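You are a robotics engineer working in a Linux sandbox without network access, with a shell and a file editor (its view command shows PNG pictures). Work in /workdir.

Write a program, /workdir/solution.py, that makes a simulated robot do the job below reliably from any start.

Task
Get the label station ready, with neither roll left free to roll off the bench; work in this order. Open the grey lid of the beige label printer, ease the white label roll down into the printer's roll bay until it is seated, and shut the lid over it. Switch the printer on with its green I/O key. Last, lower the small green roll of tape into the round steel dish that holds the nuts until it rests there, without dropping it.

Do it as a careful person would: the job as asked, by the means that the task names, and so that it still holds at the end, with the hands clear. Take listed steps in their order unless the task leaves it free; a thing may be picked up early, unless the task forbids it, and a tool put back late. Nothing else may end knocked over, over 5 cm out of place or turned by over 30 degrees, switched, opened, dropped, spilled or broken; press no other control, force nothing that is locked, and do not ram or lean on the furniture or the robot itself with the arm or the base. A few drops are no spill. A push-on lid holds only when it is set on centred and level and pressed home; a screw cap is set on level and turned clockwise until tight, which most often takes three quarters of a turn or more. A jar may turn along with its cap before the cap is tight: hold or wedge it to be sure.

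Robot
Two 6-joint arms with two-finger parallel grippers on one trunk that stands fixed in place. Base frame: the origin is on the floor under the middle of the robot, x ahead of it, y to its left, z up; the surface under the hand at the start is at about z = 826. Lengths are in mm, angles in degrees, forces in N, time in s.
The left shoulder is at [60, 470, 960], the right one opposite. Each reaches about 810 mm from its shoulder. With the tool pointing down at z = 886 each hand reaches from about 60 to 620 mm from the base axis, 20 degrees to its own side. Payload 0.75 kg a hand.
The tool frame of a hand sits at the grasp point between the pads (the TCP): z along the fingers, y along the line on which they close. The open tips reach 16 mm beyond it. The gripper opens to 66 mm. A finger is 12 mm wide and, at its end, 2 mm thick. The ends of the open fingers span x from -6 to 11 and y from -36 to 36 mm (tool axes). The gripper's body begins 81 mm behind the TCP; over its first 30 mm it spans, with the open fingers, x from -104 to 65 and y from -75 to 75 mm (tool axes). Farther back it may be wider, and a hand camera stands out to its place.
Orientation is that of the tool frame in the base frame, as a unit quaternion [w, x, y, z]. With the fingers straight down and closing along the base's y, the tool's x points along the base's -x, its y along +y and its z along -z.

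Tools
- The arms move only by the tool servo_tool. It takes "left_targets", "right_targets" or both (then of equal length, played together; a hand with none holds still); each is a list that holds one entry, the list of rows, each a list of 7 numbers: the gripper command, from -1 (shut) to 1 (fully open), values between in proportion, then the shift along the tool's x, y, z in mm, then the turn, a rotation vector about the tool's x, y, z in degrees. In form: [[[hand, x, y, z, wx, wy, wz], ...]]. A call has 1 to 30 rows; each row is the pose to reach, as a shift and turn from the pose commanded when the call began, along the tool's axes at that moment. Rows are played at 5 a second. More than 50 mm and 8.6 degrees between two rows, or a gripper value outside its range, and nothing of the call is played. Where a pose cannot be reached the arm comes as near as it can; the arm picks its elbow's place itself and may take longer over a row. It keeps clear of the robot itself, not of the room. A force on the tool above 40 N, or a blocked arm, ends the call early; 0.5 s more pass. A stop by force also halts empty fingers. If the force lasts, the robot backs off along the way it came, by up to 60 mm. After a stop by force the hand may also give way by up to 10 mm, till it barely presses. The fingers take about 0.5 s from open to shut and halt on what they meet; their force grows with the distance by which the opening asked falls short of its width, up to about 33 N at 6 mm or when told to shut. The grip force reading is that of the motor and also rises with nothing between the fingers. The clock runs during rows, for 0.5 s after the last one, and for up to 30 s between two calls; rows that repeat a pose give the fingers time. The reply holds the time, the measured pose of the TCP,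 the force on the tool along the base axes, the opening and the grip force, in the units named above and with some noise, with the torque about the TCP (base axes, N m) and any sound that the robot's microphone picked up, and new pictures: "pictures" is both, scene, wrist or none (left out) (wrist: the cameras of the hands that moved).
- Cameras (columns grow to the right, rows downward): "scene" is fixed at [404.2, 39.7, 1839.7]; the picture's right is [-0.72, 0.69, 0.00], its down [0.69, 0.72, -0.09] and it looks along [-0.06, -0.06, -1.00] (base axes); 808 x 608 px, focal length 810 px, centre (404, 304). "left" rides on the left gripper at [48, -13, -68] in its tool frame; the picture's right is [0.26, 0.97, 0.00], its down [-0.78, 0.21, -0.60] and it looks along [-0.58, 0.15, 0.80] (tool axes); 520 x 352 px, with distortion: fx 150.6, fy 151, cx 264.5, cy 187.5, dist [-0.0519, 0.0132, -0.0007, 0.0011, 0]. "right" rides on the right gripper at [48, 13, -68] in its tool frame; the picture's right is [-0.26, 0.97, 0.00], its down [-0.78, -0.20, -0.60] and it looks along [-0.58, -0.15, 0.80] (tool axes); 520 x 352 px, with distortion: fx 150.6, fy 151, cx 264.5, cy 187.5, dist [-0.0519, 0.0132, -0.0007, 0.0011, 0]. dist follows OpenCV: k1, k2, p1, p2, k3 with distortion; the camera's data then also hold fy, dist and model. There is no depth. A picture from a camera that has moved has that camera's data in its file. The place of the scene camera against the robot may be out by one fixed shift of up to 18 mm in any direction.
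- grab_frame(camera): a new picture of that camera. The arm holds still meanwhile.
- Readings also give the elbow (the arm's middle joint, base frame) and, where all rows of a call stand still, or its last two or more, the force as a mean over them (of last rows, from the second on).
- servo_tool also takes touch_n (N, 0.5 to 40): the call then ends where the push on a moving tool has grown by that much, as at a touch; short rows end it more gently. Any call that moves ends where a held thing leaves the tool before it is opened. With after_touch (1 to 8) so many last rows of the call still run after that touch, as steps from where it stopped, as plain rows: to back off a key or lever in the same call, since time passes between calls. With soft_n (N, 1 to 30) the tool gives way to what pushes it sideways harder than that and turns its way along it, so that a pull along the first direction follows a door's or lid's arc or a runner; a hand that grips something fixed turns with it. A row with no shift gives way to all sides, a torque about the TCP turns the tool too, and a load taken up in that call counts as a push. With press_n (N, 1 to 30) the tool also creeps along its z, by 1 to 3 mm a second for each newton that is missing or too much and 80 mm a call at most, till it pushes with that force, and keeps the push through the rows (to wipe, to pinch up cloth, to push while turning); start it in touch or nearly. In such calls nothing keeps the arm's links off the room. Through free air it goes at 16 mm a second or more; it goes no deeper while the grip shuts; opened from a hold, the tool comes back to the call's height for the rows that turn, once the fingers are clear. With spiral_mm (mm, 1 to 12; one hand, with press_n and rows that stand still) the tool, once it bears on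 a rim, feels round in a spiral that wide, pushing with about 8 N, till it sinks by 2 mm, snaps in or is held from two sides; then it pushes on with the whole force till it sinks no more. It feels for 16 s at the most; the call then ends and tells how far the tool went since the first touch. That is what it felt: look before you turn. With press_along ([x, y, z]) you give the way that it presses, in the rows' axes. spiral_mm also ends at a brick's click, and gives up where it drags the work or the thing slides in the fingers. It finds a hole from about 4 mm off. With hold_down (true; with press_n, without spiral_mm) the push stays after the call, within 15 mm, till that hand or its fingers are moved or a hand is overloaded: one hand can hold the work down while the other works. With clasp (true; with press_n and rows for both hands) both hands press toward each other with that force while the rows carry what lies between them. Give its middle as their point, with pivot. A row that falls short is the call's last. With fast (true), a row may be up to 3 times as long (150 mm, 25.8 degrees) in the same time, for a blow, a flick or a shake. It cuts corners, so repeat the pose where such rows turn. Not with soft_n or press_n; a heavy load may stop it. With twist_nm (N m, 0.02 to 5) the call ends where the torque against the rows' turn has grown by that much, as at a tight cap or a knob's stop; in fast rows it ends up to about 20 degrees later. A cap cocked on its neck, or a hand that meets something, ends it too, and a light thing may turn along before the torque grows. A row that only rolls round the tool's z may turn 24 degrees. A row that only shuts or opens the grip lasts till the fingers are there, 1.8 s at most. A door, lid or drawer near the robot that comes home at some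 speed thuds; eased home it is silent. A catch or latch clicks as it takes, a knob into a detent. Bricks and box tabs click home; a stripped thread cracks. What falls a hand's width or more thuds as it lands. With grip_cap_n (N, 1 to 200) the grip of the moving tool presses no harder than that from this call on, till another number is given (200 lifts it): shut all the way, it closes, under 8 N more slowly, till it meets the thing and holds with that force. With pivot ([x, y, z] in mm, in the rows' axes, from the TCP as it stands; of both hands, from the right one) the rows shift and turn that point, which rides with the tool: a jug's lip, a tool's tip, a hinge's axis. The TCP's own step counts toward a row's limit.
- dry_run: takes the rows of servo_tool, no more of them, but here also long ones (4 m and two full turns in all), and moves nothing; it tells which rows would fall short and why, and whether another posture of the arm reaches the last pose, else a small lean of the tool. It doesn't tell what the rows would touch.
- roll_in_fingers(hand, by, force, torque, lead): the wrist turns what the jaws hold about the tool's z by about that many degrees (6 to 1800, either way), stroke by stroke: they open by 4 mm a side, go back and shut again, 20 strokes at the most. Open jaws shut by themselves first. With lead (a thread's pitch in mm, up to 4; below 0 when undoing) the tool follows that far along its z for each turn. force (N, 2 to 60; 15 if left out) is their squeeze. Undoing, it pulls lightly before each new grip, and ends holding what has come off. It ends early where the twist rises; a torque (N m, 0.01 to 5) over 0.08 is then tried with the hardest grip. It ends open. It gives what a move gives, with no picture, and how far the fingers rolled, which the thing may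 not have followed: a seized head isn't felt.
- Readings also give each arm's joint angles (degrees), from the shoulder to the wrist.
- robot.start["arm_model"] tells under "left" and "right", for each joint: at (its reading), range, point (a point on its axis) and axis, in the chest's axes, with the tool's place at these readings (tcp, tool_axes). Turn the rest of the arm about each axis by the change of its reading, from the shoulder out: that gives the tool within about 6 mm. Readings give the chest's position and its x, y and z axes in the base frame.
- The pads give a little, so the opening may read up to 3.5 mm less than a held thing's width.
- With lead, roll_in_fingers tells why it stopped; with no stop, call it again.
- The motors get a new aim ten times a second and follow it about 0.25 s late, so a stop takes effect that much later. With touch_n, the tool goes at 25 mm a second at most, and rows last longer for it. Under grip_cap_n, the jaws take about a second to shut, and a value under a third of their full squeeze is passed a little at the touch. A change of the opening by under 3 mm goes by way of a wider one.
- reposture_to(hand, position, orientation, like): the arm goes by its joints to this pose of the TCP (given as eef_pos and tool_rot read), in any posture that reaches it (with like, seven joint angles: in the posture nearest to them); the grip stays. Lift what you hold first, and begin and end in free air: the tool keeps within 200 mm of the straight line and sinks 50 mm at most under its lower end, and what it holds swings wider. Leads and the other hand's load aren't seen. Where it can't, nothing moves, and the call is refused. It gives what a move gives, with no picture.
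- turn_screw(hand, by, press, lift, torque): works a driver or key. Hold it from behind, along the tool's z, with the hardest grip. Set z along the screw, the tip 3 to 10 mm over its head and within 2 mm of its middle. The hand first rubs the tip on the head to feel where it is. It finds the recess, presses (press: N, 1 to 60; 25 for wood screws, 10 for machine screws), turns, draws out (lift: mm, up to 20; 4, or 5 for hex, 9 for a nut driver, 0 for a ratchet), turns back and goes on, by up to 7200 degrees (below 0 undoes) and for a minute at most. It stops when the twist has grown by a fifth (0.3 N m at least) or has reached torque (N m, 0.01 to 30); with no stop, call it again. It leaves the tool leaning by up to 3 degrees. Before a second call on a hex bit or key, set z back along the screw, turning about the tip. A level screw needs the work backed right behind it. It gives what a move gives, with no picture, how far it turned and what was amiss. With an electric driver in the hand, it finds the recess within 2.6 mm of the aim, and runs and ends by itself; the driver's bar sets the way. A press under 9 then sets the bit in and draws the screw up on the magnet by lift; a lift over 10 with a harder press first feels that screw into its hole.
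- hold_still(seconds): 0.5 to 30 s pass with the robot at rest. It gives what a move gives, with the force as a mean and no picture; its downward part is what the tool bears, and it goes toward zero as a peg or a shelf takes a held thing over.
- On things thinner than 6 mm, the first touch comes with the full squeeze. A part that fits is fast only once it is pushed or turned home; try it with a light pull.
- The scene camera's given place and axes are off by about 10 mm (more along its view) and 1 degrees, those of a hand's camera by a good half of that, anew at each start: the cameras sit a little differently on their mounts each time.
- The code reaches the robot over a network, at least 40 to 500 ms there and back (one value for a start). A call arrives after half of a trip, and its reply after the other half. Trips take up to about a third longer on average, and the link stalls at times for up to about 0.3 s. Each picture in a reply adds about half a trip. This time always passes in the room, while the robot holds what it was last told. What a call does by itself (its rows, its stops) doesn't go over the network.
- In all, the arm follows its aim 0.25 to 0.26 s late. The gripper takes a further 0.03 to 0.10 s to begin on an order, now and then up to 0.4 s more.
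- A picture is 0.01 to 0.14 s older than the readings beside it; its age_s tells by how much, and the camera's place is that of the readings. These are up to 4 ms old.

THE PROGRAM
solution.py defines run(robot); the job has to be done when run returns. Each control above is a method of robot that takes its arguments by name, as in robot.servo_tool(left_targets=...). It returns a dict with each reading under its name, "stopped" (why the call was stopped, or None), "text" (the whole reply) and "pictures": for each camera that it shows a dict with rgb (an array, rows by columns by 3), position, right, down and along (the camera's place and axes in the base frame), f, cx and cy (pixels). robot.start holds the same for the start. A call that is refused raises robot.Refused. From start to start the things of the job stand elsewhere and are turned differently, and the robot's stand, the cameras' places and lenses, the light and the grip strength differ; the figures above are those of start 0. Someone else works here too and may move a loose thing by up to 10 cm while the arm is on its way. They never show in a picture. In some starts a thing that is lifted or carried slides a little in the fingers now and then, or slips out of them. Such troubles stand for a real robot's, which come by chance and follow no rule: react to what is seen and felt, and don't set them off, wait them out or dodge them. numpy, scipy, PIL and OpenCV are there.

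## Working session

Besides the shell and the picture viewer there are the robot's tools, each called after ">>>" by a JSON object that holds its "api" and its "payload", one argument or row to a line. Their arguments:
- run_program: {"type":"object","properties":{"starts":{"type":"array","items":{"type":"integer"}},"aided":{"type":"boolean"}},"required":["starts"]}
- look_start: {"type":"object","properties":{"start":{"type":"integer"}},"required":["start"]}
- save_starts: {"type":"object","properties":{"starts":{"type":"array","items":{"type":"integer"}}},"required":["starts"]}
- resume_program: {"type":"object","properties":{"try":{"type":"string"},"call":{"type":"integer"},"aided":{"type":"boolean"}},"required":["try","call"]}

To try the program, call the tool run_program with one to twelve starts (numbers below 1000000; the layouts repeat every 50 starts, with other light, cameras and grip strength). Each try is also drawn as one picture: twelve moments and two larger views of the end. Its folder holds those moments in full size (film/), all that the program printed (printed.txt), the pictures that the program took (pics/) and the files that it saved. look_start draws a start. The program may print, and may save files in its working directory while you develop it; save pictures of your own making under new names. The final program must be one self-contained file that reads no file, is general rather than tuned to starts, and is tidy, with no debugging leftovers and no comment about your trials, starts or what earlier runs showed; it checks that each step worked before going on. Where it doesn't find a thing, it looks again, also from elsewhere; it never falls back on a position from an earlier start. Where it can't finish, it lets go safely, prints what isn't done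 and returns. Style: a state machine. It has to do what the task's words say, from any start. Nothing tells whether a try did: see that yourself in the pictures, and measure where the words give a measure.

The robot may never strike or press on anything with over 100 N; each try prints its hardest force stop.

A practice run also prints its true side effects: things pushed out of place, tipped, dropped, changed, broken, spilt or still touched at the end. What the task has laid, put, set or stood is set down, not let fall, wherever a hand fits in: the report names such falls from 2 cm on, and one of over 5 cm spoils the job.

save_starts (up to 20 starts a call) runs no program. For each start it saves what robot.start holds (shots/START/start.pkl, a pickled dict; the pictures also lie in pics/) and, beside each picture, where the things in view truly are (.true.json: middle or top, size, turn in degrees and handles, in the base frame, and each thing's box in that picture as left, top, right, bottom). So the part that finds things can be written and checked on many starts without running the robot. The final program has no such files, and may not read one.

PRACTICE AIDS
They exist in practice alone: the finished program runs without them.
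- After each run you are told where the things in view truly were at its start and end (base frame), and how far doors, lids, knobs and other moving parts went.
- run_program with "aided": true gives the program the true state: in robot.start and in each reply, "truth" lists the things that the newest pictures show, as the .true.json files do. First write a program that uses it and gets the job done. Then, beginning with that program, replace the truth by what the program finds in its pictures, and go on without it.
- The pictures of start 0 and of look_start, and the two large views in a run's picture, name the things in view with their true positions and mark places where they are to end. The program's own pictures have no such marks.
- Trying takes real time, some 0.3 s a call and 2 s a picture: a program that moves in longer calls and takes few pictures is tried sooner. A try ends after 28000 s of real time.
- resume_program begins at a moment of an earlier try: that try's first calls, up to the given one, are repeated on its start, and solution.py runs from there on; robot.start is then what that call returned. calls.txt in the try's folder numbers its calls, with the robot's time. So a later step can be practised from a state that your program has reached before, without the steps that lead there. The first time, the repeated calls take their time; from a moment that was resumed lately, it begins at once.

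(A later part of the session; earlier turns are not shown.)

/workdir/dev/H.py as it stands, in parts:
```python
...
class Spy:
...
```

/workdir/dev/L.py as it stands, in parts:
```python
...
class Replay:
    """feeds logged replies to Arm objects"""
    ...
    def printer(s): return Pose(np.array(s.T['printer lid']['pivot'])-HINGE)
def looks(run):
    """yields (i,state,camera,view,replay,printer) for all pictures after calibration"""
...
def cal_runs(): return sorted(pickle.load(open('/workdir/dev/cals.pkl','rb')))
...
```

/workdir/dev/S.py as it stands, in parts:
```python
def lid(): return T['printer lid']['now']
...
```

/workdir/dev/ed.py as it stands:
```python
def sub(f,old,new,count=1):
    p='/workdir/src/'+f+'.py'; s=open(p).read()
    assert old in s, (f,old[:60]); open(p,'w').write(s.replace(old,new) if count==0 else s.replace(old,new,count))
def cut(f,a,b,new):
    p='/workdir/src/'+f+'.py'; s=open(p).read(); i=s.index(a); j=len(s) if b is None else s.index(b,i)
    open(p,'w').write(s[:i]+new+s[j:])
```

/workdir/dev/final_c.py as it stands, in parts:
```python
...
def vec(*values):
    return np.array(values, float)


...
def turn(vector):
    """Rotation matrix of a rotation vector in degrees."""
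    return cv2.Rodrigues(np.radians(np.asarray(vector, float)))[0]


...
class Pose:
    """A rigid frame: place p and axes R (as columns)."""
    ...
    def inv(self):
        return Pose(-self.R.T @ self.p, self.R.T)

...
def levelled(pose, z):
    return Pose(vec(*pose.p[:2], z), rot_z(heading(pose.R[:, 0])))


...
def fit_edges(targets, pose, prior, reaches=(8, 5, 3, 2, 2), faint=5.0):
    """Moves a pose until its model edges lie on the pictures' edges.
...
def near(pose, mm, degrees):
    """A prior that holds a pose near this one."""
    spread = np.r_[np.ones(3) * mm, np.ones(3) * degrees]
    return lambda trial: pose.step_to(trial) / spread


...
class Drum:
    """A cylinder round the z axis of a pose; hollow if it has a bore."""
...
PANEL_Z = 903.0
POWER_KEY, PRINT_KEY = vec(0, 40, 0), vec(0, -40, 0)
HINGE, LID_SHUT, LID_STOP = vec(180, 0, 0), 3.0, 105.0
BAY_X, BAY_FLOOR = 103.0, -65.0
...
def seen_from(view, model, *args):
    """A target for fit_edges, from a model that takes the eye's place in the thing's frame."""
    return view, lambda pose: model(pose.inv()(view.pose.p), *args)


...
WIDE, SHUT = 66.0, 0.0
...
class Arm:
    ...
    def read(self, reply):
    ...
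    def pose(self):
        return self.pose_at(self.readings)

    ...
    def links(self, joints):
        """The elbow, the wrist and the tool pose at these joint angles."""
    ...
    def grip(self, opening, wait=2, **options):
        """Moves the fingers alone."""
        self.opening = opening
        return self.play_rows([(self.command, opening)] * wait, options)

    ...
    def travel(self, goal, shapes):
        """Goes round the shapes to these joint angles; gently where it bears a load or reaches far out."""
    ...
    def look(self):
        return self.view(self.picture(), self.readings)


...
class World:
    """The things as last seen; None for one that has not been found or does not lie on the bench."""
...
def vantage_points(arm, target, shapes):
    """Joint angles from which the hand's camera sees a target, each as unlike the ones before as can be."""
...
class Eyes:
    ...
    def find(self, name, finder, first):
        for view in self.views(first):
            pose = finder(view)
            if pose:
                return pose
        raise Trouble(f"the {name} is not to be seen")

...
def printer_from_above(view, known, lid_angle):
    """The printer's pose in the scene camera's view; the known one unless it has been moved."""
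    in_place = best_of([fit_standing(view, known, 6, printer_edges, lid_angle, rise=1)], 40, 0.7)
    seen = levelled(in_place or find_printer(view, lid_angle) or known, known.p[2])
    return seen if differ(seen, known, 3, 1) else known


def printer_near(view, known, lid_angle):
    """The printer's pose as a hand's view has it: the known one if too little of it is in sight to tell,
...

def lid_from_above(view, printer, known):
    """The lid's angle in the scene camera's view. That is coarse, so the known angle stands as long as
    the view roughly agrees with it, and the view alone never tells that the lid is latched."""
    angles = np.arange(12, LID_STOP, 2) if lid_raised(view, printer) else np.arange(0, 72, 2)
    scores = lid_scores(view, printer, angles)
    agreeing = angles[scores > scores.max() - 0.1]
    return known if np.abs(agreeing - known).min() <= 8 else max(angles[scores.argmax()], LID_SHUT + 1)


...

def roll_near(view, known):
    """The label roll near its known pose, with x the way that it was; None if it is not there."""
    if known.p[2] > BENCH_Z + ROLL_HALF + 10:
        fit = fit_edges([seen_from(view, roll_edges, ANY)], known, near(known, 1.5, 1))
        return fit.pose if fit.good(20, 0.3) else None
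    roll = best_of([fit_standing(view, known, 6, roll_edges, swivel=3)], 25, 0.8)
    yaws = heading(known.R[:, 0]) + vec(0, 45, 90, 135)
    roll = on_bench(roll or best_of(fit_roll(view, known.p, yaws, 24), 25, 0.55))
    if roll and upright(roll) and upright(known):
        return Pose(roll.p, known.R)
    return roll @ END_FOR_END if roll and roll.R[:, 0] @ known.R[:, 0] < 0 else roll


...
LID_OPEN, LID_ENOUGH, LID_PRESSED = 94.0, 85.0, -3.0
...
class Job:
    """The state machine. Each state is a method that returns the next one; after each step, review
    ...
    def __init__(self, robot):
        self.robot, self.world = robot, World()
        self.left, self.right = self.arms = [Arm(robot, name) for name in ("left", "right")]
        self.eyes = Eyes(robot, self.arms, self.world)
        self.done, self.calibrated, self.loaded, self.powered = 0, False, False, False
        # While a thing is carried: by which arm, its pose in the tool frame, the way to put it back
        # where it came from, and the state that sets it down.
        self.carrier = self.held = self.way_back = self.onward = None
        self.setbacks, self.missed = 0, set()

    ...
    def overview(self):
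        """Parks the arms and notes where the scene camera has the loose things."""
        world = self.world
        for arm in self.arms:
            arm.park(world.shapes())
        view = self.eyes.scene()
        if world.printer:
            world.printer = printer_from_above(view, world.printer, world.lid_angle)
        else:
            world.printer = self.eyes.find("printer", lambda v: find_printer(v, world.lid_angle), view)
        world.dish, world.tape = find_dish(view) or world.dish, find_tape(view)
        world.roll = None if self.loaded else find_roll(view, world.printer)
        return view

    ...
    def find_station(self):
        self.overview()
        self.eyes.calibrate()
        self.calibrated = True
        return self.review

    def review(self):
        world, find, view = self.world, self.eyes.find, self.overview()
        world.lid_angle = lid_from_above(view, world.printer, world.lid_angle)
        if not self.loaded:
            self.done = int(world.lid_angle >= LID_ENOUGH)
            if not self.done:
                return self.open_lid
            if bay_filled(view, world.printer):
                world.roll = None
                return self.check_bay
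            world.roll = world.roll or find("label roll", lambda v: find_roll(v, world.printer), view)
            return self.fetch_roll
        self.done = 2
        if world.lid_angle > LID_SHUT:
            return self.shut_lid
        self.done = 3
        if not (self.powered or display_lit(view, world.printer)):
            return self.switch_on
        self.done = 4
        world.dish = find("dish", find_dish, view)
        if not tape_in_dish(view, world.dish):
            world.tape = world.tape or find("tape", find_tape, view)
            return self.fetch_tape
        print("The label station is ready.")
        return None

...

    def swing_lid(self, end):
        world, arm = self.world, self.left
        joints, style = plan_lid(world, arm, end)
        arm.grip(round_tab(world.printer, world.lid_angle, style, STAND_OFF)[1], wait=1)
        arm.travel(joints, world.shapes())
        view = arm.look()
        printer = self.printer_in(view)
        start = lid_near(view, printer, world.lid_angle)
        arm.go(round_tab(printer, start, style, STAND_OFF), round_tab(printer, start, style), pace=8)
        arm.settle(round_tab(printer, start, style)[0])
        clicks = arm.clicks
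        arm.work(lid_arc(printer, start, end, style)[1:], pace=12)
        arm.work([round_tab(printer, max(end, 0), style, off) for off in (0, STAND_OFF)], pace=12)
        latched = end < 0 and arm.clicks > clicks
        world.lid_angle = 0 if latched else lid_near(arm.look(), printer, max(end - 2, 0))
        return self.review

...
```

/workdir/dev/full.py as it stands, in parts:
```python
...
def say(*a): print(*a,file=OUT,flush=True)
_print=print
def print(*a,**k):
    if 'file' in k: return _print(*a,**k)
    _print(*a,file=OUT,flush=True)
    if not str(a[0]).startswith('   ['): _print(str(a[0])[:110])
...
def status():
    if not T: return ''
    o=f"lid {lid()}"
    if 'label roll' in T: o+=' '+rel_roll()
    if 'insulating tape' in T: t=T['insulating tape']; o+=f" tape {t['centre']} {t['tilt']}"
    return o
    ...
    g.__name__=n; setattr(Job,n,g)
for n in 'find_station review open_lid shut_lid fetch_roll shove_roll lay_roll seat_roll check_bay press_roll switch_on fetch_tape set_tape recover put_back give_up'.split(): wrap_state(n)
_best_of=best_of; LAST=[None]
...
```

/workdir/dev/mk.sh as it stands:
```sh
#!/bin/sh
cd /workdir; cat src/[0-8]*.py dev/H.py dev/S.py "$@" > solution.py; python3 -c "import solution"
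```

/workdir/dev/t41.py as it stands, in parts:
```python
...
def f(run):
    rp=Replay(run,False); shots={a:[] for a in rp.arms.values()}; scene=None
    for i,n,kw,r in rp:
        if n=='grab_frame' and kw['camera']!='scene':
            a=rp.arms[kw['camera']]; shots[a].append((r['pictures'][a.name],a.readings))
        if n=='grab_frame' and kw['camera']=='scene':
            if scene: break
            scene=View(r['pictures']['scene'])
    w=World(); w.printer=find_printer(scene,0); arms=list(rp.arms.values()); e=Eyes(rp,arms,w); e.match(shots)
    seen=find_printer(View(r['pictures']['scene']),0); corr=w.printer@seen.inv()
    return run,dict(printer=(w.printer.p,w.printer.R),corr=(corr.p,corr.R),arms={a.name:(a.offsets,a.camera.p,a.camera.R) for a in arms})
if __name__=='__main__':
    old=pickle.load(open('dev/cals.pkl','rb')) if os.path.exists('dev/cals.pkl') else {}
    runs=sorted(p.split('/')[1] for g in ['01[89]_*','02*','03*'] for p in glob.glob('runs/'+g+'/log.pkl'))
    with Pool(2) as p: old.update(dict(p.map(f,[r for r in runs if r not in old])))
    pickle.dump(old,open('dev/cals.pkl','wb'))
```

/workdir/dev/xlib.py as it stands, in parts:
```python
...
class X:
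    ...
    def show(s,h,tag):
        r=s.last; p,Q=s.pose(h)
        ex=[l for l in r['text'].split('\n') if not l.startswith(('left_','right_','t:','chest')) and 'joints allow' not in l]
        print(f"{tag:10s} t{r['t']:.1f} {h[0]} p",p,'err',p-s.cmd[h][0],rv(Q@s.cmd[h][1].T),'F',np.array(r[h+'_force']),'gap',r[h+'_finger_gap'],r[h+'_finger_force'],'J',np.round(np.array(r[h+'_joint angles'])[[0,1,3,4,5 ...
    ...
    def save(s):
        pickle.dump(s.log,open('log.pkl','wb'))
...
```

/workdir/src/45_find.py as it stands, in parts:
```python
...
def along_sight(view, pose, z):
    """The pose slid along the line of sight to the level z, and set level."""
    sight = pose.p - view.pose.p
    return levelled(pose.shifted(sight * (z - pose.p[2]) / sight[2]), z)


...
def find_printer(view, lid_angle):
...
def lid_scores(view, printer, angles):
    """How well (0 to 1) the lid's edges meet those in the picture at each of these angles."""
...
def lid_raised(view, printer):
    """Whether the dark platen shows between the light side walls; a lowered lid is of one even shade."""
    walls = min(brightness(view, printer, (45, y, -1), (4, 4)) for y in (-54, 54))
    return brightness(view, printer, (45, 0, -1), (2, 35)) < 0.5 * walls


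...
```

```bash
cd /workdir; cat > /tmp/e3.py <<'EOF'
exec(open('/workdir/dev/ed.py').read())
sub('70_eyes','''    seen = levelled(in_place or find_printer(view, lid_angle) or known, known.p[2])
''','''    seen = along_sight(view, in_place or find_printer(view, lid_angle) or known, known.p[2])
''')
cut('70_eyes','def lid_from_above(','def roll_near(','''def lid_as_known(view, printer, known):
    """Whether the scene camera's view, which is coarse, roughly agrees with the lid's known angle."""
    angles = np.arange(12, LID_STOP, 2) if lid_raised(view, printer) else np.arange(0, 72, 2)
    scores = lid_scores(view, printer, angles)
    return np.abs(angles[scores > scores.max() - 0.1] - known).min() <= 8


def lid_shares(views, printer, angles):
    """What share of the lid's outline fits the hand's views at each of these angles."""
    fits = [fit_edges([seen_from(view, lid_outline, angle) for view in views],
                      printer, near(printer, 2, 0.3), (5, 3, 2), 3) for angle in angles]
    return uniform_filter1d([fit.fitting / max(fit.tried, 30) for fit in fits], 3)


def lid_near(view, printer, expected):
    """The lid's angle in a hand's view; the farther from the expected one, the clearer it has to show."""
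    angles = np.arange(max(expected - 20, 0), min(expected + 20, LID_STOP) + 1)
    return angles[np.argmax(lid_shares([view], printer, angles) - 0.01 * np.abs(angles - expected))]


''')
sub('80_job','''        self.done, self.calibrated, self.loaded, self.powered = 0, False, False, False
''','''        self.done = 0
        self.calibrated = self.lid_checked = self.loaded = self.powered = False
''')
sub('80_job','''            world.printer = self.eyes.find("printer", lambda v: find_printer(v, world.lid_angle), view)
''','''            seen = self.eyes.find("printer", lambda v: find_printer(v, world.lid_angle), view)
            world.printer = levelled(seen, PANEL_Z)
''')
sub('80_job','''        world.lid_angle = lid_from_above(view, world.printer, world.lid_angle)
''','''        if not (self.lid_checked or lid_as_known(view, world.printer, world.lid_angle)):
            return self.check_lid
        self.lid_checked = False
''')
sub('80_job','''    def swing_lid(self, end):''','''    def check_lid(self):
        """Looks at the lid from close by, keeping clear of wherever it may stand. One that has fallen
        does not count as latched."""
        world, arm, views = self.world, self.left, []
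        shapes = world.shapes() + [Drum(world.printer @ Pose(HINGE, turn([90, 0, 0])), LID_REACH, 65)]
        arm.grip(WIDE, wait=1)
        for joints in islice(vantage_points(arm, world.printer([30, 0, 70]), shapes), 3):
            arm.travel(joints, shapes)
            views.append(arm.look())
        angles = np.arange(0, LID_STOP, 1.5)
        seen = angles[lid_shares(views, world.printer, angles).argmax()]
        if abs(seen - world.lid_angle) > 6:
            world.lid_angle = max(seen, LID_SHUT + 1)
        self.lid_checked = True
        return self.review

    def swing_lid(self, end):''')
sub('30_models','HINGE, LID_SHUT, LID_STOP = vec(180, 0, 0), 3.0, 105.0','HINGE, LID_REACH, LID_SHUT, LID_STOP = vec(180, 0, 0), 168.0, 3.0, 105.0')
EOF
python /tmp/e3.py
sed -i "s/for n in 'find_station review open_lid/for n in 'find_station review check_lid open_lid/; s/^wrapf('lid_from_above'.*/wrapf('lid_as_known',lambda r,v,p,e:say('  lid as known',r,e,'true',lid() if T else ''))\nwrapf('lid_shares',lambda r,v,p,a:len(v)>1 and say('  shares best',a[r.argmax()],'true',lid(),' '.join(str(int(100*x)) for x in r[::2])))/" dev/full.py
grep -n "lid_as_known\|lid_shares\|check_lid" dev/full.py | cut -c1-120
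cat > dev/t79.py <<'EOF'
exec(open('dev/L.py').read())
rp=Replay('038_start46',False); arm=rp.arms['left']
for x in (305,355,405):
  for y in (45,95,145):
    w=World(); w.printer=Pose([x,y,903]); w.dish=Pose([x+135,y-205,868]); arm.readings=arm.home.copy()
    shapes = w.shapes() + [Drum(w.printer @ Pose(HINGE, turn([90, 0, 0])), LID_REACH, 65)]
    o=[]
    for t in ([30,0,70],[10,0,70],[0,0,40]):
        V=list(vantage_points(arm,w.printer(t),shapes)); o.append(len(V))
    V=list(vantage_points(arm,w.printer([30,0,70]),shapes))[:3]
    print(x,y,o,[np.round(w.printer.inv()((arm.links(q)[2]@arm.camera).p)) for q in V])
EOF
python dev/t79.py; cat dev/S.py | head -30
```

```text
23:for n in 'find_station review check_lid open_lid shut_lid fetch_roll shove_roll lay_roll seat_roll check_bay press_ro
46:wrapf('lid_as_known',lambda r,v,p,e:say('  lid as known',r,e,'true',lid() if T else ''))
47:wrapf('lid_shares',lambda r,v,p,a:len(v)>1 and say('  shares best',a[r.argmax()],'true',lid(),' '.join(str(int(100*x)
305 45 [75, 95, 87] [array([-59., 111., 225.]), array([-18., 180., 167.]), array([-36.,  -1., 227.])]
305 95 [84, 102, 89] [array([-59., 111., 225.]), array([-46.,  29., 264.]), array([-18., 180., 167.])]
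305 145 [79, 97, 88] [array([  1.,  76., 264.]), array([-68., 142., 189.]), array([-21., 112., 240.])]
355 45 [55, 74, 72] [array([-59., 111., 225.]), array([-18., 180., 167.]), array([-106.,   40.,  225.])]
355 95 [59, 76, 76] [array([-59., 111., 225.]), array([-18., 180., 167.]), array([-106.,   40.,  225.])]
355 145 [69, 79, 70] [array([-59., 111., 225.]), array([-18., 180., 167.]), array([-143.,   -1.,  189.])]
405 45 [52, 58, 53] [array([-59., 111., 225.]), array([-61.,  42., 208.]), array([ 13., 185., 167.])]
405 95 [49, 58, 63] [array([-59., 111., 225.]), array([-18., 180., 167.]), array([-106.,   40.,  225.])]
405 145 [60, 76, 68] [array([-59., 111., 225.]), array([-18., 180., 167.]), array([-143.,   -1.,  189.])]
def lid(): return T['printer lid']['now']
def rel_roll():
    t=T['label roll']; return f"roll {true_printer().inv()(t['centre'])} yaw {t['yaw']} tilt {t['tilt']}"
```

```bash
cd /workdir; cat > dev/lidprobe.py <<'EOF'
def run(robot):
    robot=Spy(robot); job=Job(robot); w=job.world
    try:
        job.find_station()
        for end in (None,55,72,94,60,LID_PRESSED):
            job.overview()
            if end is not None: job.swing_lid(end)
            view=job.overview(); known=w.lid_angle
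            ag=[a for a in range(0,105,5) if _lak(view,w.printer,a)]
            w.lid_angle=94 if known<45 else 0
            job.check_lid()
            _print(f'end {end} known {known} true {lid()} checked {w.lid_angle} scene agrees with {ag[0]}..{ag[-1]}')
    finally:
        say('END',status()); save()
EOF
sed -i "s/^wrapf('lid_as_known'/_lak=lid_as_known\nwrapf('lid_as_known'/" dev/full.py
dev/mk.sh dev/full.py dev/lidprobe.py; echo ok
```

```text
ok
```

>>> {"api": "run_program", "payload": {
  "starts": [46,57,200,37],
  "aided": true
}}

```text
start 46: the program ran to its end; ended at 531 s after 177 calls; force stops 0; side effects: none; picture: runs/039_start46/film.png
truly, at the start (base frame, mm): printer lid middle [457.0, 95.0, 928.0], turned to -0.0 degrees (shut 0.0, open 105.0); label roll middle [344.0, -100.0, 864.0], turned 109.0 degrees; printer power key middle [355.0, 135.0, 901.0], slid to -0.0 (shut 0.0, open 2.0); insulating tape middle [298.0, -231.0, 835.0], turned -2.0 degrees; parts dish top [490.0, -110.0, 840.0], turned -90.0 degrees; print key middle [355.0, 55.0, 901.0], slid to -0.0 (shut 0.0, open 2.0); nut middle [460.0, -122.0, 844.0], turned 25.0 degrees; nut middle [482.0, -80.0, 844.0], turned -21.0 degrees; nut middle [488.0, -113.0, 844.0], turned 2.0 degrees; label printer middle [417.0, 95.0, 864.0], turned -90.0 degrees; steel parts dish middle [490.0, -110.0, 847.0], turned -90.0 degrees; nut middle [494.0, -141.0, 844.0], turned -90.0 degrees; nut middle [516.0, -126.0, 844.0], turned -67.0 degrees; nut middle [520.0, -99.0, 844.0], turned -44.0 degrees; label printer plug middle [585.0, 263.0, 906.0], turned 0.0 degrees; barcode scanner middle [638.0, -40.0, 922.0], turned -90.0 degrees
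truly, at the end (base frame, mm): printer lid middle [457.0, 95.0, 928.0], turned to -0.0 degrees (shut 0.0, open 105.0); label roll middle [344.0, -100.0, 864.0], turned 109.0 degrees; printer power key middle [355.0, 135.0, 901.0], slid to -0.0 (shut 0.0, open 2.0); insulating tape middle [298.0, -231.0, 835.0], turned -2.0 degrees; parts dish top [490.0, -110.0, 840.0], turned -90.0 degrees; print key middle [355.0, 55.0, 901.0], slid to -0.0 (shut 0.0, open 2.0); label printer middle [417.0, 95.0, 864.0], turned -90.0 degrees; label printer plug middle [585.0, 263.0, 906.0], turned 0.0 degrees; scale power key middle [322.0, -560.0, 869.0], slid to -0.0 (shut 0.0, open 2.0); label printer cord middle [559.0, 187.0, 836.0]; tare key middle [322.0, -600.0, 869.0], slid to -0.0 (shut 0.0, open 2.0); parts scale middle [425.0, -485.0, 863.0], turned -90.0 degrees; scanner charger plug middle [680.0, 263.0, 906.0], turned 0.0 degrees; nut middle [482.0, -80.0, 844.0], turned -21.0 degrees; scanner trigger middle [634.0, -40.0, 941.0], slid to -0.0 (shut 0.0, open 4.0); barcode scanner middle [638.0, -40.0, 922.0], turned -90.0 degrees
truly, parts that move: printer lid turns from 0 (shut) to 105 (open) degrees: -0 at the start, -0 to 93.6 on the way, -0 at the end; printer power key slides from 0 (shut) to 2 (open) mm: -0 at the start, -0 to -0 on the way, -0 at the end; print key slides from 0 (shut) to 2 (open) mm: -0 at the start, -0 to -0 on the way, -0 at the end; scale power key slides from 0 (shut) to 2 (open) mm: -0 at the start, -0 to -0 on the way, -0 at the end; tare key slides from 0 (shut) to 2 (open) mm: -0 at the start, -0 to -0 on the way, -0 at the end; scanner trigger slides from 0 (shut) to 4 (open) mm: -0 at the start, -0 to -0 on the way, -0 at the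 end; left bench drawer slides from 0 (shut) to 360 (open) mm: 0 at the start, 0 to 0 on the way, 0 at the end
end None known 0.0 true -0.0 checked 4.0 scene agrees with 0..10
end 55 known 52 true 53.3 checked 52.5 scene agrees with 5..100
end 72 known 69 true 69.4 checked 70.5 scene agrees with 55..85
end 94 known 93.0 true 92.1 checked 97.5 scene agrees with 55..100
end 60 known 61 true 62.1 checked 63.0 scene agrees with 50..100
end -3.0 known 0 true -0.0 checked 4.0 scene agrees with 0..10

start 57: the program ran to its end; ended at 598 s after 173 calls; force stops 0; side effects: none; picture: runs/039_start57/film.png
truly, at the start (base frame, mm): printer lid middle [507.0, 45.0, 928.0], turned to -0.0 degrees (shut 0.0, open 105.0); label roll middle [397.0, -234.0, 864.0], turned -24.0 degrees; printer power key middle [405.0, 85.0, 901.0], slid to -0.0 (shut 0.0, open 2.0); insulating tape middle [523.0, -292.0, 835.0], turned -97.0 degrees; parts dish top [540.0, -160.0, 840.0], turned -90.0 degrees; print key middle [405.0, 5.0, 901.0], slid to -0.0 (shut 0.0, open 2.0); nut middle [510.0, -172.0, 844.0], turned 25.0 degrees; nut middle [538.0, -163.0, 844.0], turned 2.0 degrees; nut middle [544.0, -191.0, 844.0], turned -90.0 degrees; nut middle [532.0, -130.0, 844.0], turned -21.0 degrees; steel parts dish middle [540.0, -160.0, 847.0], turned -90.0 degrees; nut middle [566.0, -176.0, 844.0], turned -67.0 degrees; nut middle [570.0, -149.0, 844.0], turned -44.0 degrees; label printer middle [467.0, 45.0, 864.0], turned -90.0 degrees
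truly, at the end (base frame, mm): printer lid middle [507.0, 45.0, 928.0], turned to -0.0 degrees (shut 0.0, open 105.0); label roll middle [397.0, -234.0, 864.0], turned -24.0 degrees; printer's roll bay top [508.0, 45.0, 838.0], turned -90.0 degrees; printer power key middle [405.0, 85.0, 901.0], slid to -0.0 (shut 0.0, open 2.0); insulating tape middle [523.0, -292.0, 835.0], turned -97.0 degrees; parts dish top [540.0, -160.0, 840.0], turned -90.0 degrees; print key middle [405.0, 5.0, 901.0], slid to -0.0 (shut 0.0, open 2.0); label printer middle [467.0, 45.0, 864.0], turned -90.0 degrees; label printer plug middle [635.0, 213.0, 906.0], turned 0.0 degrees; label printer cord middle [609.0, 137.0, 836.0]; scale power key middle [372.0, -610.0, 869.0], slid to -0.0 (shut 0.0, open 2.0); tare key middle [372.0, -650.0, 869.0], slid to -0.0 (shut 0.0, open 2.0); scanner charger plug middle [730.0, 213.0, 906.0], turned 0.0 degrees; parts scale middle [475.0, -535.0, 863.0], turned -90.0 degrees; nut middle [532.0, -130.0, 844.0], turned -21.0 degrees; scanner trigger middle [684.0, -90.0, 941.0], slid to -0.0 (shut 0.0, open 4.0)
truly, parts that move: printer lid turns from 0 (shut) to 105 (open) degrees: -0 at the start, -0 to 92.3 on the way, -0 at the end; printer power key slides from 0 (shut) to 2 (open) mm: -0 at the start, -0 to -0 on the way, -0 at the end; print key slides from 0 (shut) to 2 (open) mm: -0 at the start, -0 to -0 on the way, -0 at the end; scale power key slides from 0 (shut) to 2 (open) mm: -0 at the start, -0 to -0 on the way, -0 at the end; tare key slides from 0 (shut) to 2 (open) mm: -0 at the start, -0 to -0 on the way, -0 at the end; left bench drawer slides from 0 (shut) to 360 (open) mm: 0 at the start, 0 to 0 on the way, 0 at the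 end; scanner trigger slides from 0 (shut) to 4 (open) mm: -0 at the start, -0 to -0 on the way, -0 at the end
end None known 0.0 true -0.0 checked 4.0 scene agrees with 0..10
end 55 known 52 true 52.3 checked 51.0 scene agrees with 30..65
end 72 known 71 true 70.3 checked 70.5 scene agrees with 60..80
end 94 known 92.0 true 91.7 checked 97.5 scene agrees with 70..100
end 60 known 62 true 63.3 checked 63.0 scene agrees with 40..75
end -3.0 known 0 true -0.0 checked 4.0 scene agrees with 0..10

start 200: the program ran to its end; ended at 567 s after 160 calls; force stops 0; side effects: none; picture: runs/039_start200/film.png
truly, at the start (base frame, mm): printer lid middle [507.0, 45.0, 928.0], turned to -0.0 degrees (shut 0.0, open 105.0); label roll middle [345.0, -96.0, 864.0], turned -116.0 degrees; printer power key middle [405.0, 85.0, 901.0], slid to -0.0 (shut 0.0, open 2.0); insulating tape middle [364.0, -301.0, 835.0], turned 36.0 degrees; parts dish top [540.0, -160.0, 840.0], turned -90.0 degrees; print key middle [405.0, 5.0, 901.0], slid to -0.0 (shut 0.0, open 2.0); nut middle [510.0, -172.0, 844.0], turned 25.0 degrees; nut middle [532.0, -130.0, 844.0], turned -21.0 degrees; nut middle [538.0, -163.0, 844.0], turned 2.0 degrees; nut middle [544.0, -191.0, 844.0], turned -90.0 degrees; steel parts dish middle [540.0, -160.0, 847.0], turned -90.0 degrees; nut middle [566.0, -176.0, 844.0], turned -67.0 degrees; label printer middle [467.0, 45.0, 864.0], turned -90.0 degrees; nut middle [570.0, -149.0, 844.0], turned -44.0 degrees
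truly, at the end (base frame, mm): printer lid middle [507.0, 45.0, 928.0], turned to -0.0 degrees (shut 0.0, open 105.0); label roll middle [381.0, -157.0, 864.0], turned -35.0 degrees; printer power key middle [405.0, 85.0, 901.0], slid to -0.0 (shut 0.0, open 2.0); insulating tape middle [364.0, -301.0, 835.0], turned 36.0 degrees; parts dish top [540.0, -160.0, 840.0], turned -90.0 degrees; print key middle [405.0, 5.0, 901.0], slid to -0.0 (shut 0.0, open 2.0); label printer middle [467.0, 45.0, 864.0], turned -90.0 degrees; label printer plug middle [635.0, 213.0, 906.0], turned 0.0 degrees; label printer cord middle [609.0, 137.0, 836.0]; scale power key middle [372.0, -610.0, 869.0], slid to -0.0 (shut 0.0, open 2.0); tare key middle [372.0, -650.0, 869.0], slid to -0.0 (shut 0.0, open 2.0); parts scale middle [475.0, -535.0, 863.0], turned -90.0 degrees; nut middle [532.0, -130.0, 844.0], turned -21.0 degrees; scanner trigger middle [684.0, -90.0, 941.0], slid to -0.0 (shut 0.0, open 4.0); scanner charger cord middle [728.0, 99.0, 834.0]; barcode scanner middle [688.0, -90.0, 922.0], turned -90.0 degrees
truly, parts that move: printer lid turns from 0 (shut) to 105 (open) degrees: -0 at the start, -0 to 92.9 on the way, -0 at the end; printer power key slides from 0 (shut) to 2 (open) mm: -0 at the start, -0 to -0 on the way, -0 at the end; print key slides from 0 (shut) to 2 (open) mm: -0 at the start, -0 to -0 on the way, -0 at the end; scale power key slides from 0 (shut) to 2 (open) mm: -0 at the start, -0 to -0 on the way, -0 at the end; tare key slides from 0 (shut) to 2 (open) mm: -0 at the start, -0 to -0 on the way, -0 at the end; left bench drawer slides from 0 (shut) to 360 (open) mm: 0 at the start, 0 to 0 on the way, 0 at the end; scanner trigger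 slides from 0 (shut) to 4 (open) mm: -0 at the start, -0 to -0 on the way, -0 at the end
end None known 0.0 true -0.0 checked 4.0 scene agrees with 0..10
end 55 known 52 true 52.2 checked 51.0 scene agrees with 35..65
end 72 known 71 true 71.1 checked 72.0 scene agrees with 60..80
end 94 known 93.0 true 92.0 checked 94.5 scene agrees with 60..100
end 60 known 63 true 63.4 checked 64.5 scene agrees with 55..75
end -3.0 known 0 true -0.0 checked 4.0 scene agrees with 0..10

start 37: the program ran to its end; ended at 489 s after 169 calls; force stops 0; side effects: none; picture: runs/039_start37/film.png
truly, at the start (base frame, mm): printer lid middle [457.0, 145.0, 928.0], turned to -0.0 degrees (shut 0.0, open 105.0); label roll middle [303.0, -173.0, 864.0], turned 122.0 degrees; printer power key middle [355.0, 185.0, 901.0], slid to -0.0 (shut 0.0, open 2.0); insulating tape middle [474.0, -222.0, 835.0], turned -173.0 degrees; parts dish top [490.0, -60.0, 840.0], turned -90.0 degrees; print key middle [355.0, 105.0, 901.0], slid to -0.0 (shut 0.0, open 2.0); label printer middle [417.0, 145.0, 864.0], turned -90.0 degrees; nut middle [460.0, -72.0, 844.0], turned 25.0 degrees; nut middle [488.0, -63.0, 844.0], turned 2.0 degrees; nut middle [494.0, -91.0, 844.0], turned -90.0 degrees; nut middle [482.0, -30.0, 844.0], turned -21.0 degrees; steel parts dish middle [490.0, -60.0, 847.0], turned -90.0 degrees; nut middle [516.0, -76.0, 844.0], turned -67.0 degrees; nut middle [520.0, -49.0, 844.0], turned -44.0 degrees
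truly, at the end (base frame, mm): printer lid middle [457.0, 145.0, 928.0], turned to -0.0 degrees (shut 0.0, open 105.0); label roll middle [303.0, -173.0, 864.0], turned 122.0 degrees; printer's roll bay top [458.0, 145.0, 838.0], turned -90.0 degrees; printer power key middle [355.0, 185.0, 901.0], slid to -0.0 (shut 0.0, open 2.0); insulating tape middle [474.0, -222.0, 835.0], turned -173.0 degrees; parts dish top [490.0, -60.0, 840.0], turned -90.0 degrees; print key middle [355.0, 105.0, 901.0], slid to -0.0 (shut 0.0, open 2.0); label printer middle [417.0, 145.0, 864.0], turned -90.0 degrees; scale power key middle [322.0, -510.0, 869.0], slid to -0.0 (shut 0.0, open 2.0); tare key middle [322.0, -550.0, 869.0], slid to -0.0 (shut 0.0, open 2.0); label printer cord middle [559.0, 237.0, 836.0]; label printer plug middle [585.0, 313.0, 906.0], turned 0.0 degrees; nut middle [482.0, -30.0, 844.0], turned -21.0 degrees; nut middle [460.0, -72.0, 844.0], turned 25.0 degrees; nut middle [488.0, -63.0, 844.0], turned 2.0 degrees; parts scale middle [425.0, -435.0, 863.0], turned -90.0 degrees
truly, parts that move: printer lid turns from 0 (shut) to 105 (open) degrees: -0 at the start, -0 to 92.7 on the way, -0 at the end; printer power key slides from 0 (shut) to 2 (open) mm: -0 at the start, -0 to -0 on the way, -0 at the end; print key slides from 0 (shut) to 2 (open) mm: -0 at the start, -0 to -0 on the way, -0 at the end; scale power key slides from 0 (shut) to 2 (open) mm: -0 at the start, -0 to -0 on the way, -0 at the end; tare key slides from 0 (shut) to 2 (open) mm: -0 at the start, -0 to -0 on the way, -0 at the end; scanner trigger slides from 0 (shut) to 4 (open) mm: -0 at the start, -0 to -0 on the way, -0 at the end; left bench drawer slides from 0 (shut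) to 360 (open) mm: 0 at the start, 0 to 0 on the way, 0 at the end
end None known 0.0 true -0.0 checked 4.0 scene agrees with 0..15
end 55 known 52 true 51.7 checked 51.0 scene agrees with 30..60
end 72 known 70 true 70.1 checked 69.0 scene agrees with 65..75
end 94 known 90.0 true 91.9 checked 94.5 scene agrees with 30..100
end 60 known 62 true 62.1 checked 61.5 scene agrees with 45..70
end -3.0 known 0 true -0.0 checked 4.0 scene agrees with 0..15
```

```bash
cd /workdir; cat src/*.py > solution.py; python dev/lint.py
grep -h "shares best" runs/039_*/diag.txt | cut -c1-170; grep -n "def check_lid" -A18 src/80_job.py | head -5
```

```text
unused top ['run'] twice []
unused methods []
unused attrs set()
dish_edges unused {'_eye'} shadows 
undefined set()
blank runs []
  shares best 3.0 true -0.0 70 74 55 37 37 33 27 24 26 25 23 25 27 24 26 26 26 25 26 23 23 25 22 19 21 23 22 23 24 25 23 23 26 22 20
  shares best 51.0 true 52.2 29 33 32 28 26 27 27 31 33 35 37 36 40 39 35 37 52 64 54 49 47 43 42 41 40 39 40 38 34 36 37 38 39 39 41
  shares best 72.0 true 71.1 36 34 35 32 30 28 28 31 32 36 35 34 37 33 33 34 35 38 39 42 45 42 43 50 63 55 43 42 43 47 45 45 46 42 41
  shares best 94.5 true 92.0 36 33 34 31 30 30 33 33 32 35 39 36 34 31 32 35 37 39 38 35 36 40 39 41 45 46 48 50 52 54 56 54 56 52 53
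  shares best 64.5 true 63.4 36 32 32 29 28 31 31 31 31 35 38 34 36 32 31 41 43 43 42 44 50 63 59 47 50 46 45 46 44 41 39 40 41 41 44
  shares best 0.0 true -0.0 82 76 58 40 39 33 24 23 25 24 22 26 27 26 27 27 26 27 26 25 26 24 21 25 25 21 21 22 20 24 26 25 24 22 23
  shares best 0.0 true -0.0 81 73 56 43 38 40 30 31 36 36 36 36 35 34 36 40 43 39 36 38 36 32 31 30 31 33 34 35 33 33 38 38 37 38 33
  shares best 51.0 true 51.7 43 40 36 38 40 42 38 36 35 37 36 39 49 53 56 54 63 75 66 55 54 44 45 51 54 55 53 54 53 52 54 57 52 54 54
  shares best 69.0 true 70.1 38 40 40 39 42 41 39 36 28 33 32 33 35 37 44 48 53 57 62 65 62 63 73 75 74 67 63 59 58 56 54 55 56 56 59
  shares best 94.5 true 91.9 40 41 37 37 40 45 40 39 39 46 45 44 47 46 48 49 48 51 55 53 58 60 65 68 66 66 68 69 71 69 68 72 73 67 69
  shares best 61.5 true 62.1 39 42 39 39 38 43 39 35 38 39 35 35 38 41 47 51 50 52 54 67 71 71 68 59 52 48 50 51 48 52 58 62 57 56 61
  shares best 0.0 true -0.0 78 70 55 47 41 44 31 32 38 40 40 37 37 35 37 39 43 39 35 38 36 35 34 31 31 34 37 33 34 38 41 41 40 40 37
  shares best 0.0 true -0.0 76 68 52 41 35 33 25 23 24 23 23 25 26 24 24 22 23 24 22 21 21 19 18 18 18 16 17 20 18 20 20 19 20 19 19
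  shares best 52.5 true 53.3 25 27 29 28 26 24 25 26 25 29 29 25 36 37 30 33 37 50 54 45 43 41 32 31 34 33 32 31 30 32 33 33 33 33 36
  shares best 70.5 true 69.4 29 27 27 27 28 28 27 28 26 29 33 31 32 28 30 33 38 42 41 40 37 41 48 59 56 44 41 42 43 44 43 41 38 38 38
  shares best 97.5 true 92.1 30 29 29 28 28 26 26 28 26 27 30 28 29 26 27 31 34 37 33 33 34 35 35 36 39 42 43 46 49 45 49 54 55 57 52
  shares best 63.0 true 62.1 25 28 28 30 28 28 29 28 28 30 31 30 32 34 31 40 43 44 42 44 54 63 49 44 41 41 39 35 34 33 34 38 40 38 39
  shares best 0.0 true -0.0 78 68 52 41 34 31 25 23 23 22 22 24 24 21 22 20 19 23 23 21 23 20 18 18 19 18 15 17 18 21 21 22 23 20 22
  shares best 0.0 true -0.0 78 73 52 37 38 38 30 25 25 26 25 26 27 25 28 28 28 26 25 25 24 24 23 25 25 26 24 26 26 26 27 25 29 28 28
  shares best 51.0 true 52.3 28 30 30 28 27 25 29 30 32 35 36 35 39 41 37 41 52 67 60 51 46 40 37 37 36 35 36 37 39 41 41 39 39 42 40
  shares best 70.5 true 70.3 37 35 33 30 32 29 31 32 32 35 37 35 36 32 35 36 37 43 45 47 46 42 50 65 62 54 50 49 49 50 51 48 45 46 46
  shares best 97.5 true 91.7 36 33 31 33 33 30 30 30 31 32 34 34 33 32 34 38 39 40 40 42 40 40 41 48 49 48 48 51 51 53 59 59 63 60 55
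  shares best 63.0 true 63.3 35 33 33 29 29 28 31 32 33 35 36 33 34 29 31 45 44 43 42 42 54 65 59 50 49 48 45 44 43 45 45 43 44 45 46
  shares best 0.0 true -0.0 76 71 52 36 36 32 24 24 25 24 24 24 26 25 27 28 29 26 26 26 26 23 22 24 24 23 23 24 26 24 24 25 25 26 28
105:    def check_lid(self):
106-        """Looks at the lid from close by, keeping clear of wherever it may stand. One that has fallen
107-        does not count as latched."""
108-        world, arm, views = self.world, self.left, []
109-        shapes = world.shapes() + [Drum(world.printer @ Pose(HINGE, turn([90, 0, 0])), LID_REACH, 65)]
```

```bash
cd /workdir; sed -i "s/for g in \['01\[89\]_\*','02\*','03\*'\]/for g in ['02*','03[589]*']/; s/w.printer=find_printer(scene,0); arms/w.printer=levelled(find_printer(scene,0),903); arms/" dev/t41.py
python - <<'EOF'
import re
s=open('/workdir/dev/t41.py').read()
s=s.replace("with Pool(2) as p: old.update(dict(p.map(f,[r for r in runs if r not in old])))","with Pool(2) as p: old.update(dict(x for x in p.map(g,[r for r in runs if r not in old]) if x))")
s=s.replace("if __name__","def g(run):\n    try: return f(run)\n    except Exception as e: print(run,repr(e)[:80])\ncv2.setNumThreads(1)\nif __name__")
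open('/workdir/dev/t41.py','w').write(s)
EOF
time timeout 570 python dev/t41.py; python -c "
exec(open('dev/L.py').read()); print(cal_runs()[30:])"
```

```text
['022_start60', '022_start62', '022_start9', '027_start101', '027_start103', '027_start105', '027_start108', '027_start109', '027_start200', '027_start57', '035_start33', '035_start34', '035_start37', '035_start42', '038_start46', '039_start200', '039_start37', '039_start46', '039_start57']
real	4m23.505s
user	8m33.604s
sys	0m1.618s
```

```bash
cd /workdir; cat > dev/t80.py <<'EOF'
exec(open('dev/L.py').read())
from multiprocessing import Pool
cv2.setNumThreads(1)
def one(run):
    out=[]; prev=None
    for i,s,cam,v,rp,P in looks(run):
        if cam=='left' and (s in('open_lid','shut_lid') or run.startswith('039')):
            true=rp.T['printer lid']['now']
            d=np.linalg.norm(P.inv()(rp.arms['left'].pose.p)-vec(180,0,0))
            if run.startswith('039') and rp.arms['left'].gap>65: continue
            Q=printer_near(v,P,true) or P
            A=np.arange(0,106); sh=lid_shares([v],Q,A)
            n=fit_edges([seen_from(v,lid_outline,true)],Q,near(Q,2,.3),(2,),3).tried
            far=np.abs(A-true)>25
            out.append(f'{true:.0f}:{sh[np.abs(A-true)<4].max():.2f}/{sh[far].max():.2f}({n})')
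    return run+' '+' '.join(out)
R=[r for r in cal_runs() if r>='020']
with Pool(2) as p: print('\n'.join(p.map(one,R)))
EOF
time python dev/t80.py
```

```text
020_start10 -0:0.66/0.40(123) 93:0.78/0.33(93)
020_start11 -0:0.71/0.39(121) 93:0.74/0.32(93)
020_start14 -0:0.79/0.52(121) 92:0.74/0.31(91)
020_start16 -0:0.77/0.41(122) 92:0.77/0.34(90)
020_start17 -0:0.71/0.41(125) 94:0.80/0.29(103)
020_start18 -0:0.79/0.43(122) 92:0.77/0.35(91)
020_start19 -0:0.73/0.45(130) 93:0.78/0.35(101)
020_start2 -0:0.73/0.44(118) 93:0.66/0.25(88)
021_start54 -0:0.63/0.50(127) 93:0.55/0.38(97) 93:0.69/0.42(96)
021_start56 -0:0.70/0.46(121) 92:0.77/0.36(92) 93:0.87/0.40(92)
021_start58 -0:0.72/0.39(123) 92:0.73/0.38(97) 92:0.70/0.36(98)
021_start59 -0:0.78/0.41(122) 93:0.70/0.23(91) 94:0.65/0.41(92)
021_start60 -0:0.81/0.38(120) 93:0.79/0.36(90)
021_start62 -0:0.78/0.47(124) 92:0.69/0.37(92) 92:0.65/0.00(81)
021_start63 -0:0.73/0.38(121) 92:0.82/0.28(91) 92:0.89/0.26(92)
021_start65 -0:0.69/0.41(125) 93:0.61/0.38(96) 94:0.69/0.26(100)
022_start60 -0:0.71/0.40(121) 93:0.77/0.27(89) 93:0.85/0.37(90)
022_start62 -0:0.77/0.47(121) 92:0.55/0.20(90) 92:0.68/0.41(90)
022_start9 -0:0.74/0.54(116) 92:0.86/0.21(86) 92:0.67/0.19(86)
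027_start101 -0:0.74/0.43(124) 91:0.71/0.30(92) 91:0.67/0.36(92)
027_start103 -0:0.76/0.43(125) 93:0.77/0.31(97) 93:0.75/0.38(98)
027_start105 -0:0.75/0.51(126) 93:0.73/0.34(95) 93:0.80/0.37(96)
027_start108 -0:0.80/0.37(120) 92:0.69/0.30(93) 92:0.56/0.31(92)
027_start109 -0:0.75/0.39(121) 92:0.66/0.28(90) 92:0.68/0.35(89)
027_start200 -0:0.74/0.38(116) 92:0.57/0.07(84) 92:0.70/0.20(85)
027_start57 -0:0.78/0.41(125) 92:0.65/0.35(93) 92:0.68/0.34(96)
035_start33 -0:0.74/0.44(125) 94:0.70/0.34(95) 94:0.63/0.37(94)
035_start34 -0:0.71/0.43(126) 93:0.66/0.34(95) 93:0.71/0.37(97)
035_start37 -0:0.78/0.43(121) 92:0.60/0.39(94) 92:0.61/0.30(88)
035_start42 -0:0.70/0.41(127) 93:0.74/0.24(101) 93:0.78/0.25(103)
038_start46 -0:0.66/0.40(126) 93:0.69/0.32(93) 93:0.92/0.50(57) 103:0.72/0.36(98) 103:0.97/0.53(38) 103:0.72/0.36(96)
039_start200 -0:0.58/0.45(116) 52:0.56/0.46(81) 52:0.61/0.42(92) 71:0.61/0.46(91) 71:0.56/0.38(91) 92:0.59/0.09(84) 92:0.60/0.04(84) 63:0.60/0.42(96) 63:0.58/0.43(91)
039_start37 -0:0.71/0.48(120) 52:0.64/0.47(88) 52:0.70/0.45(100) 70:0.66/0.45(98) 70:0.68/0.42(102) 92:0.69/0.34(90) 92:0.57/0.26(90) 62:0.61/0.49(102) 62:0.62/0.45(97)
039_start46 -0:0.56/0.44(124) 53:0.50/0.43(87) 53:0.49/0.39(98) 69:0.54/0.42(99) 69:0.58/0.32(102) 92:0.68/0.24(96) 92:0.49/0.17(94) 62:0.56/0.44(111) 62:0.47/0.35(102)
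039_start57 -0:0.66/0.50(124) 52:0.60/0.45(89) 52:0.65/0.45(100) 70:0.56/0.54(99) 70:0.64/0.39(103) 92:0.71/0.33(92) 92:0.58/0.13(89) 63:0.65/0.42(104) 63:0.61/0.42(102)
real	2m46.572s
user	4m9.538s
sys	0m1.882s
```

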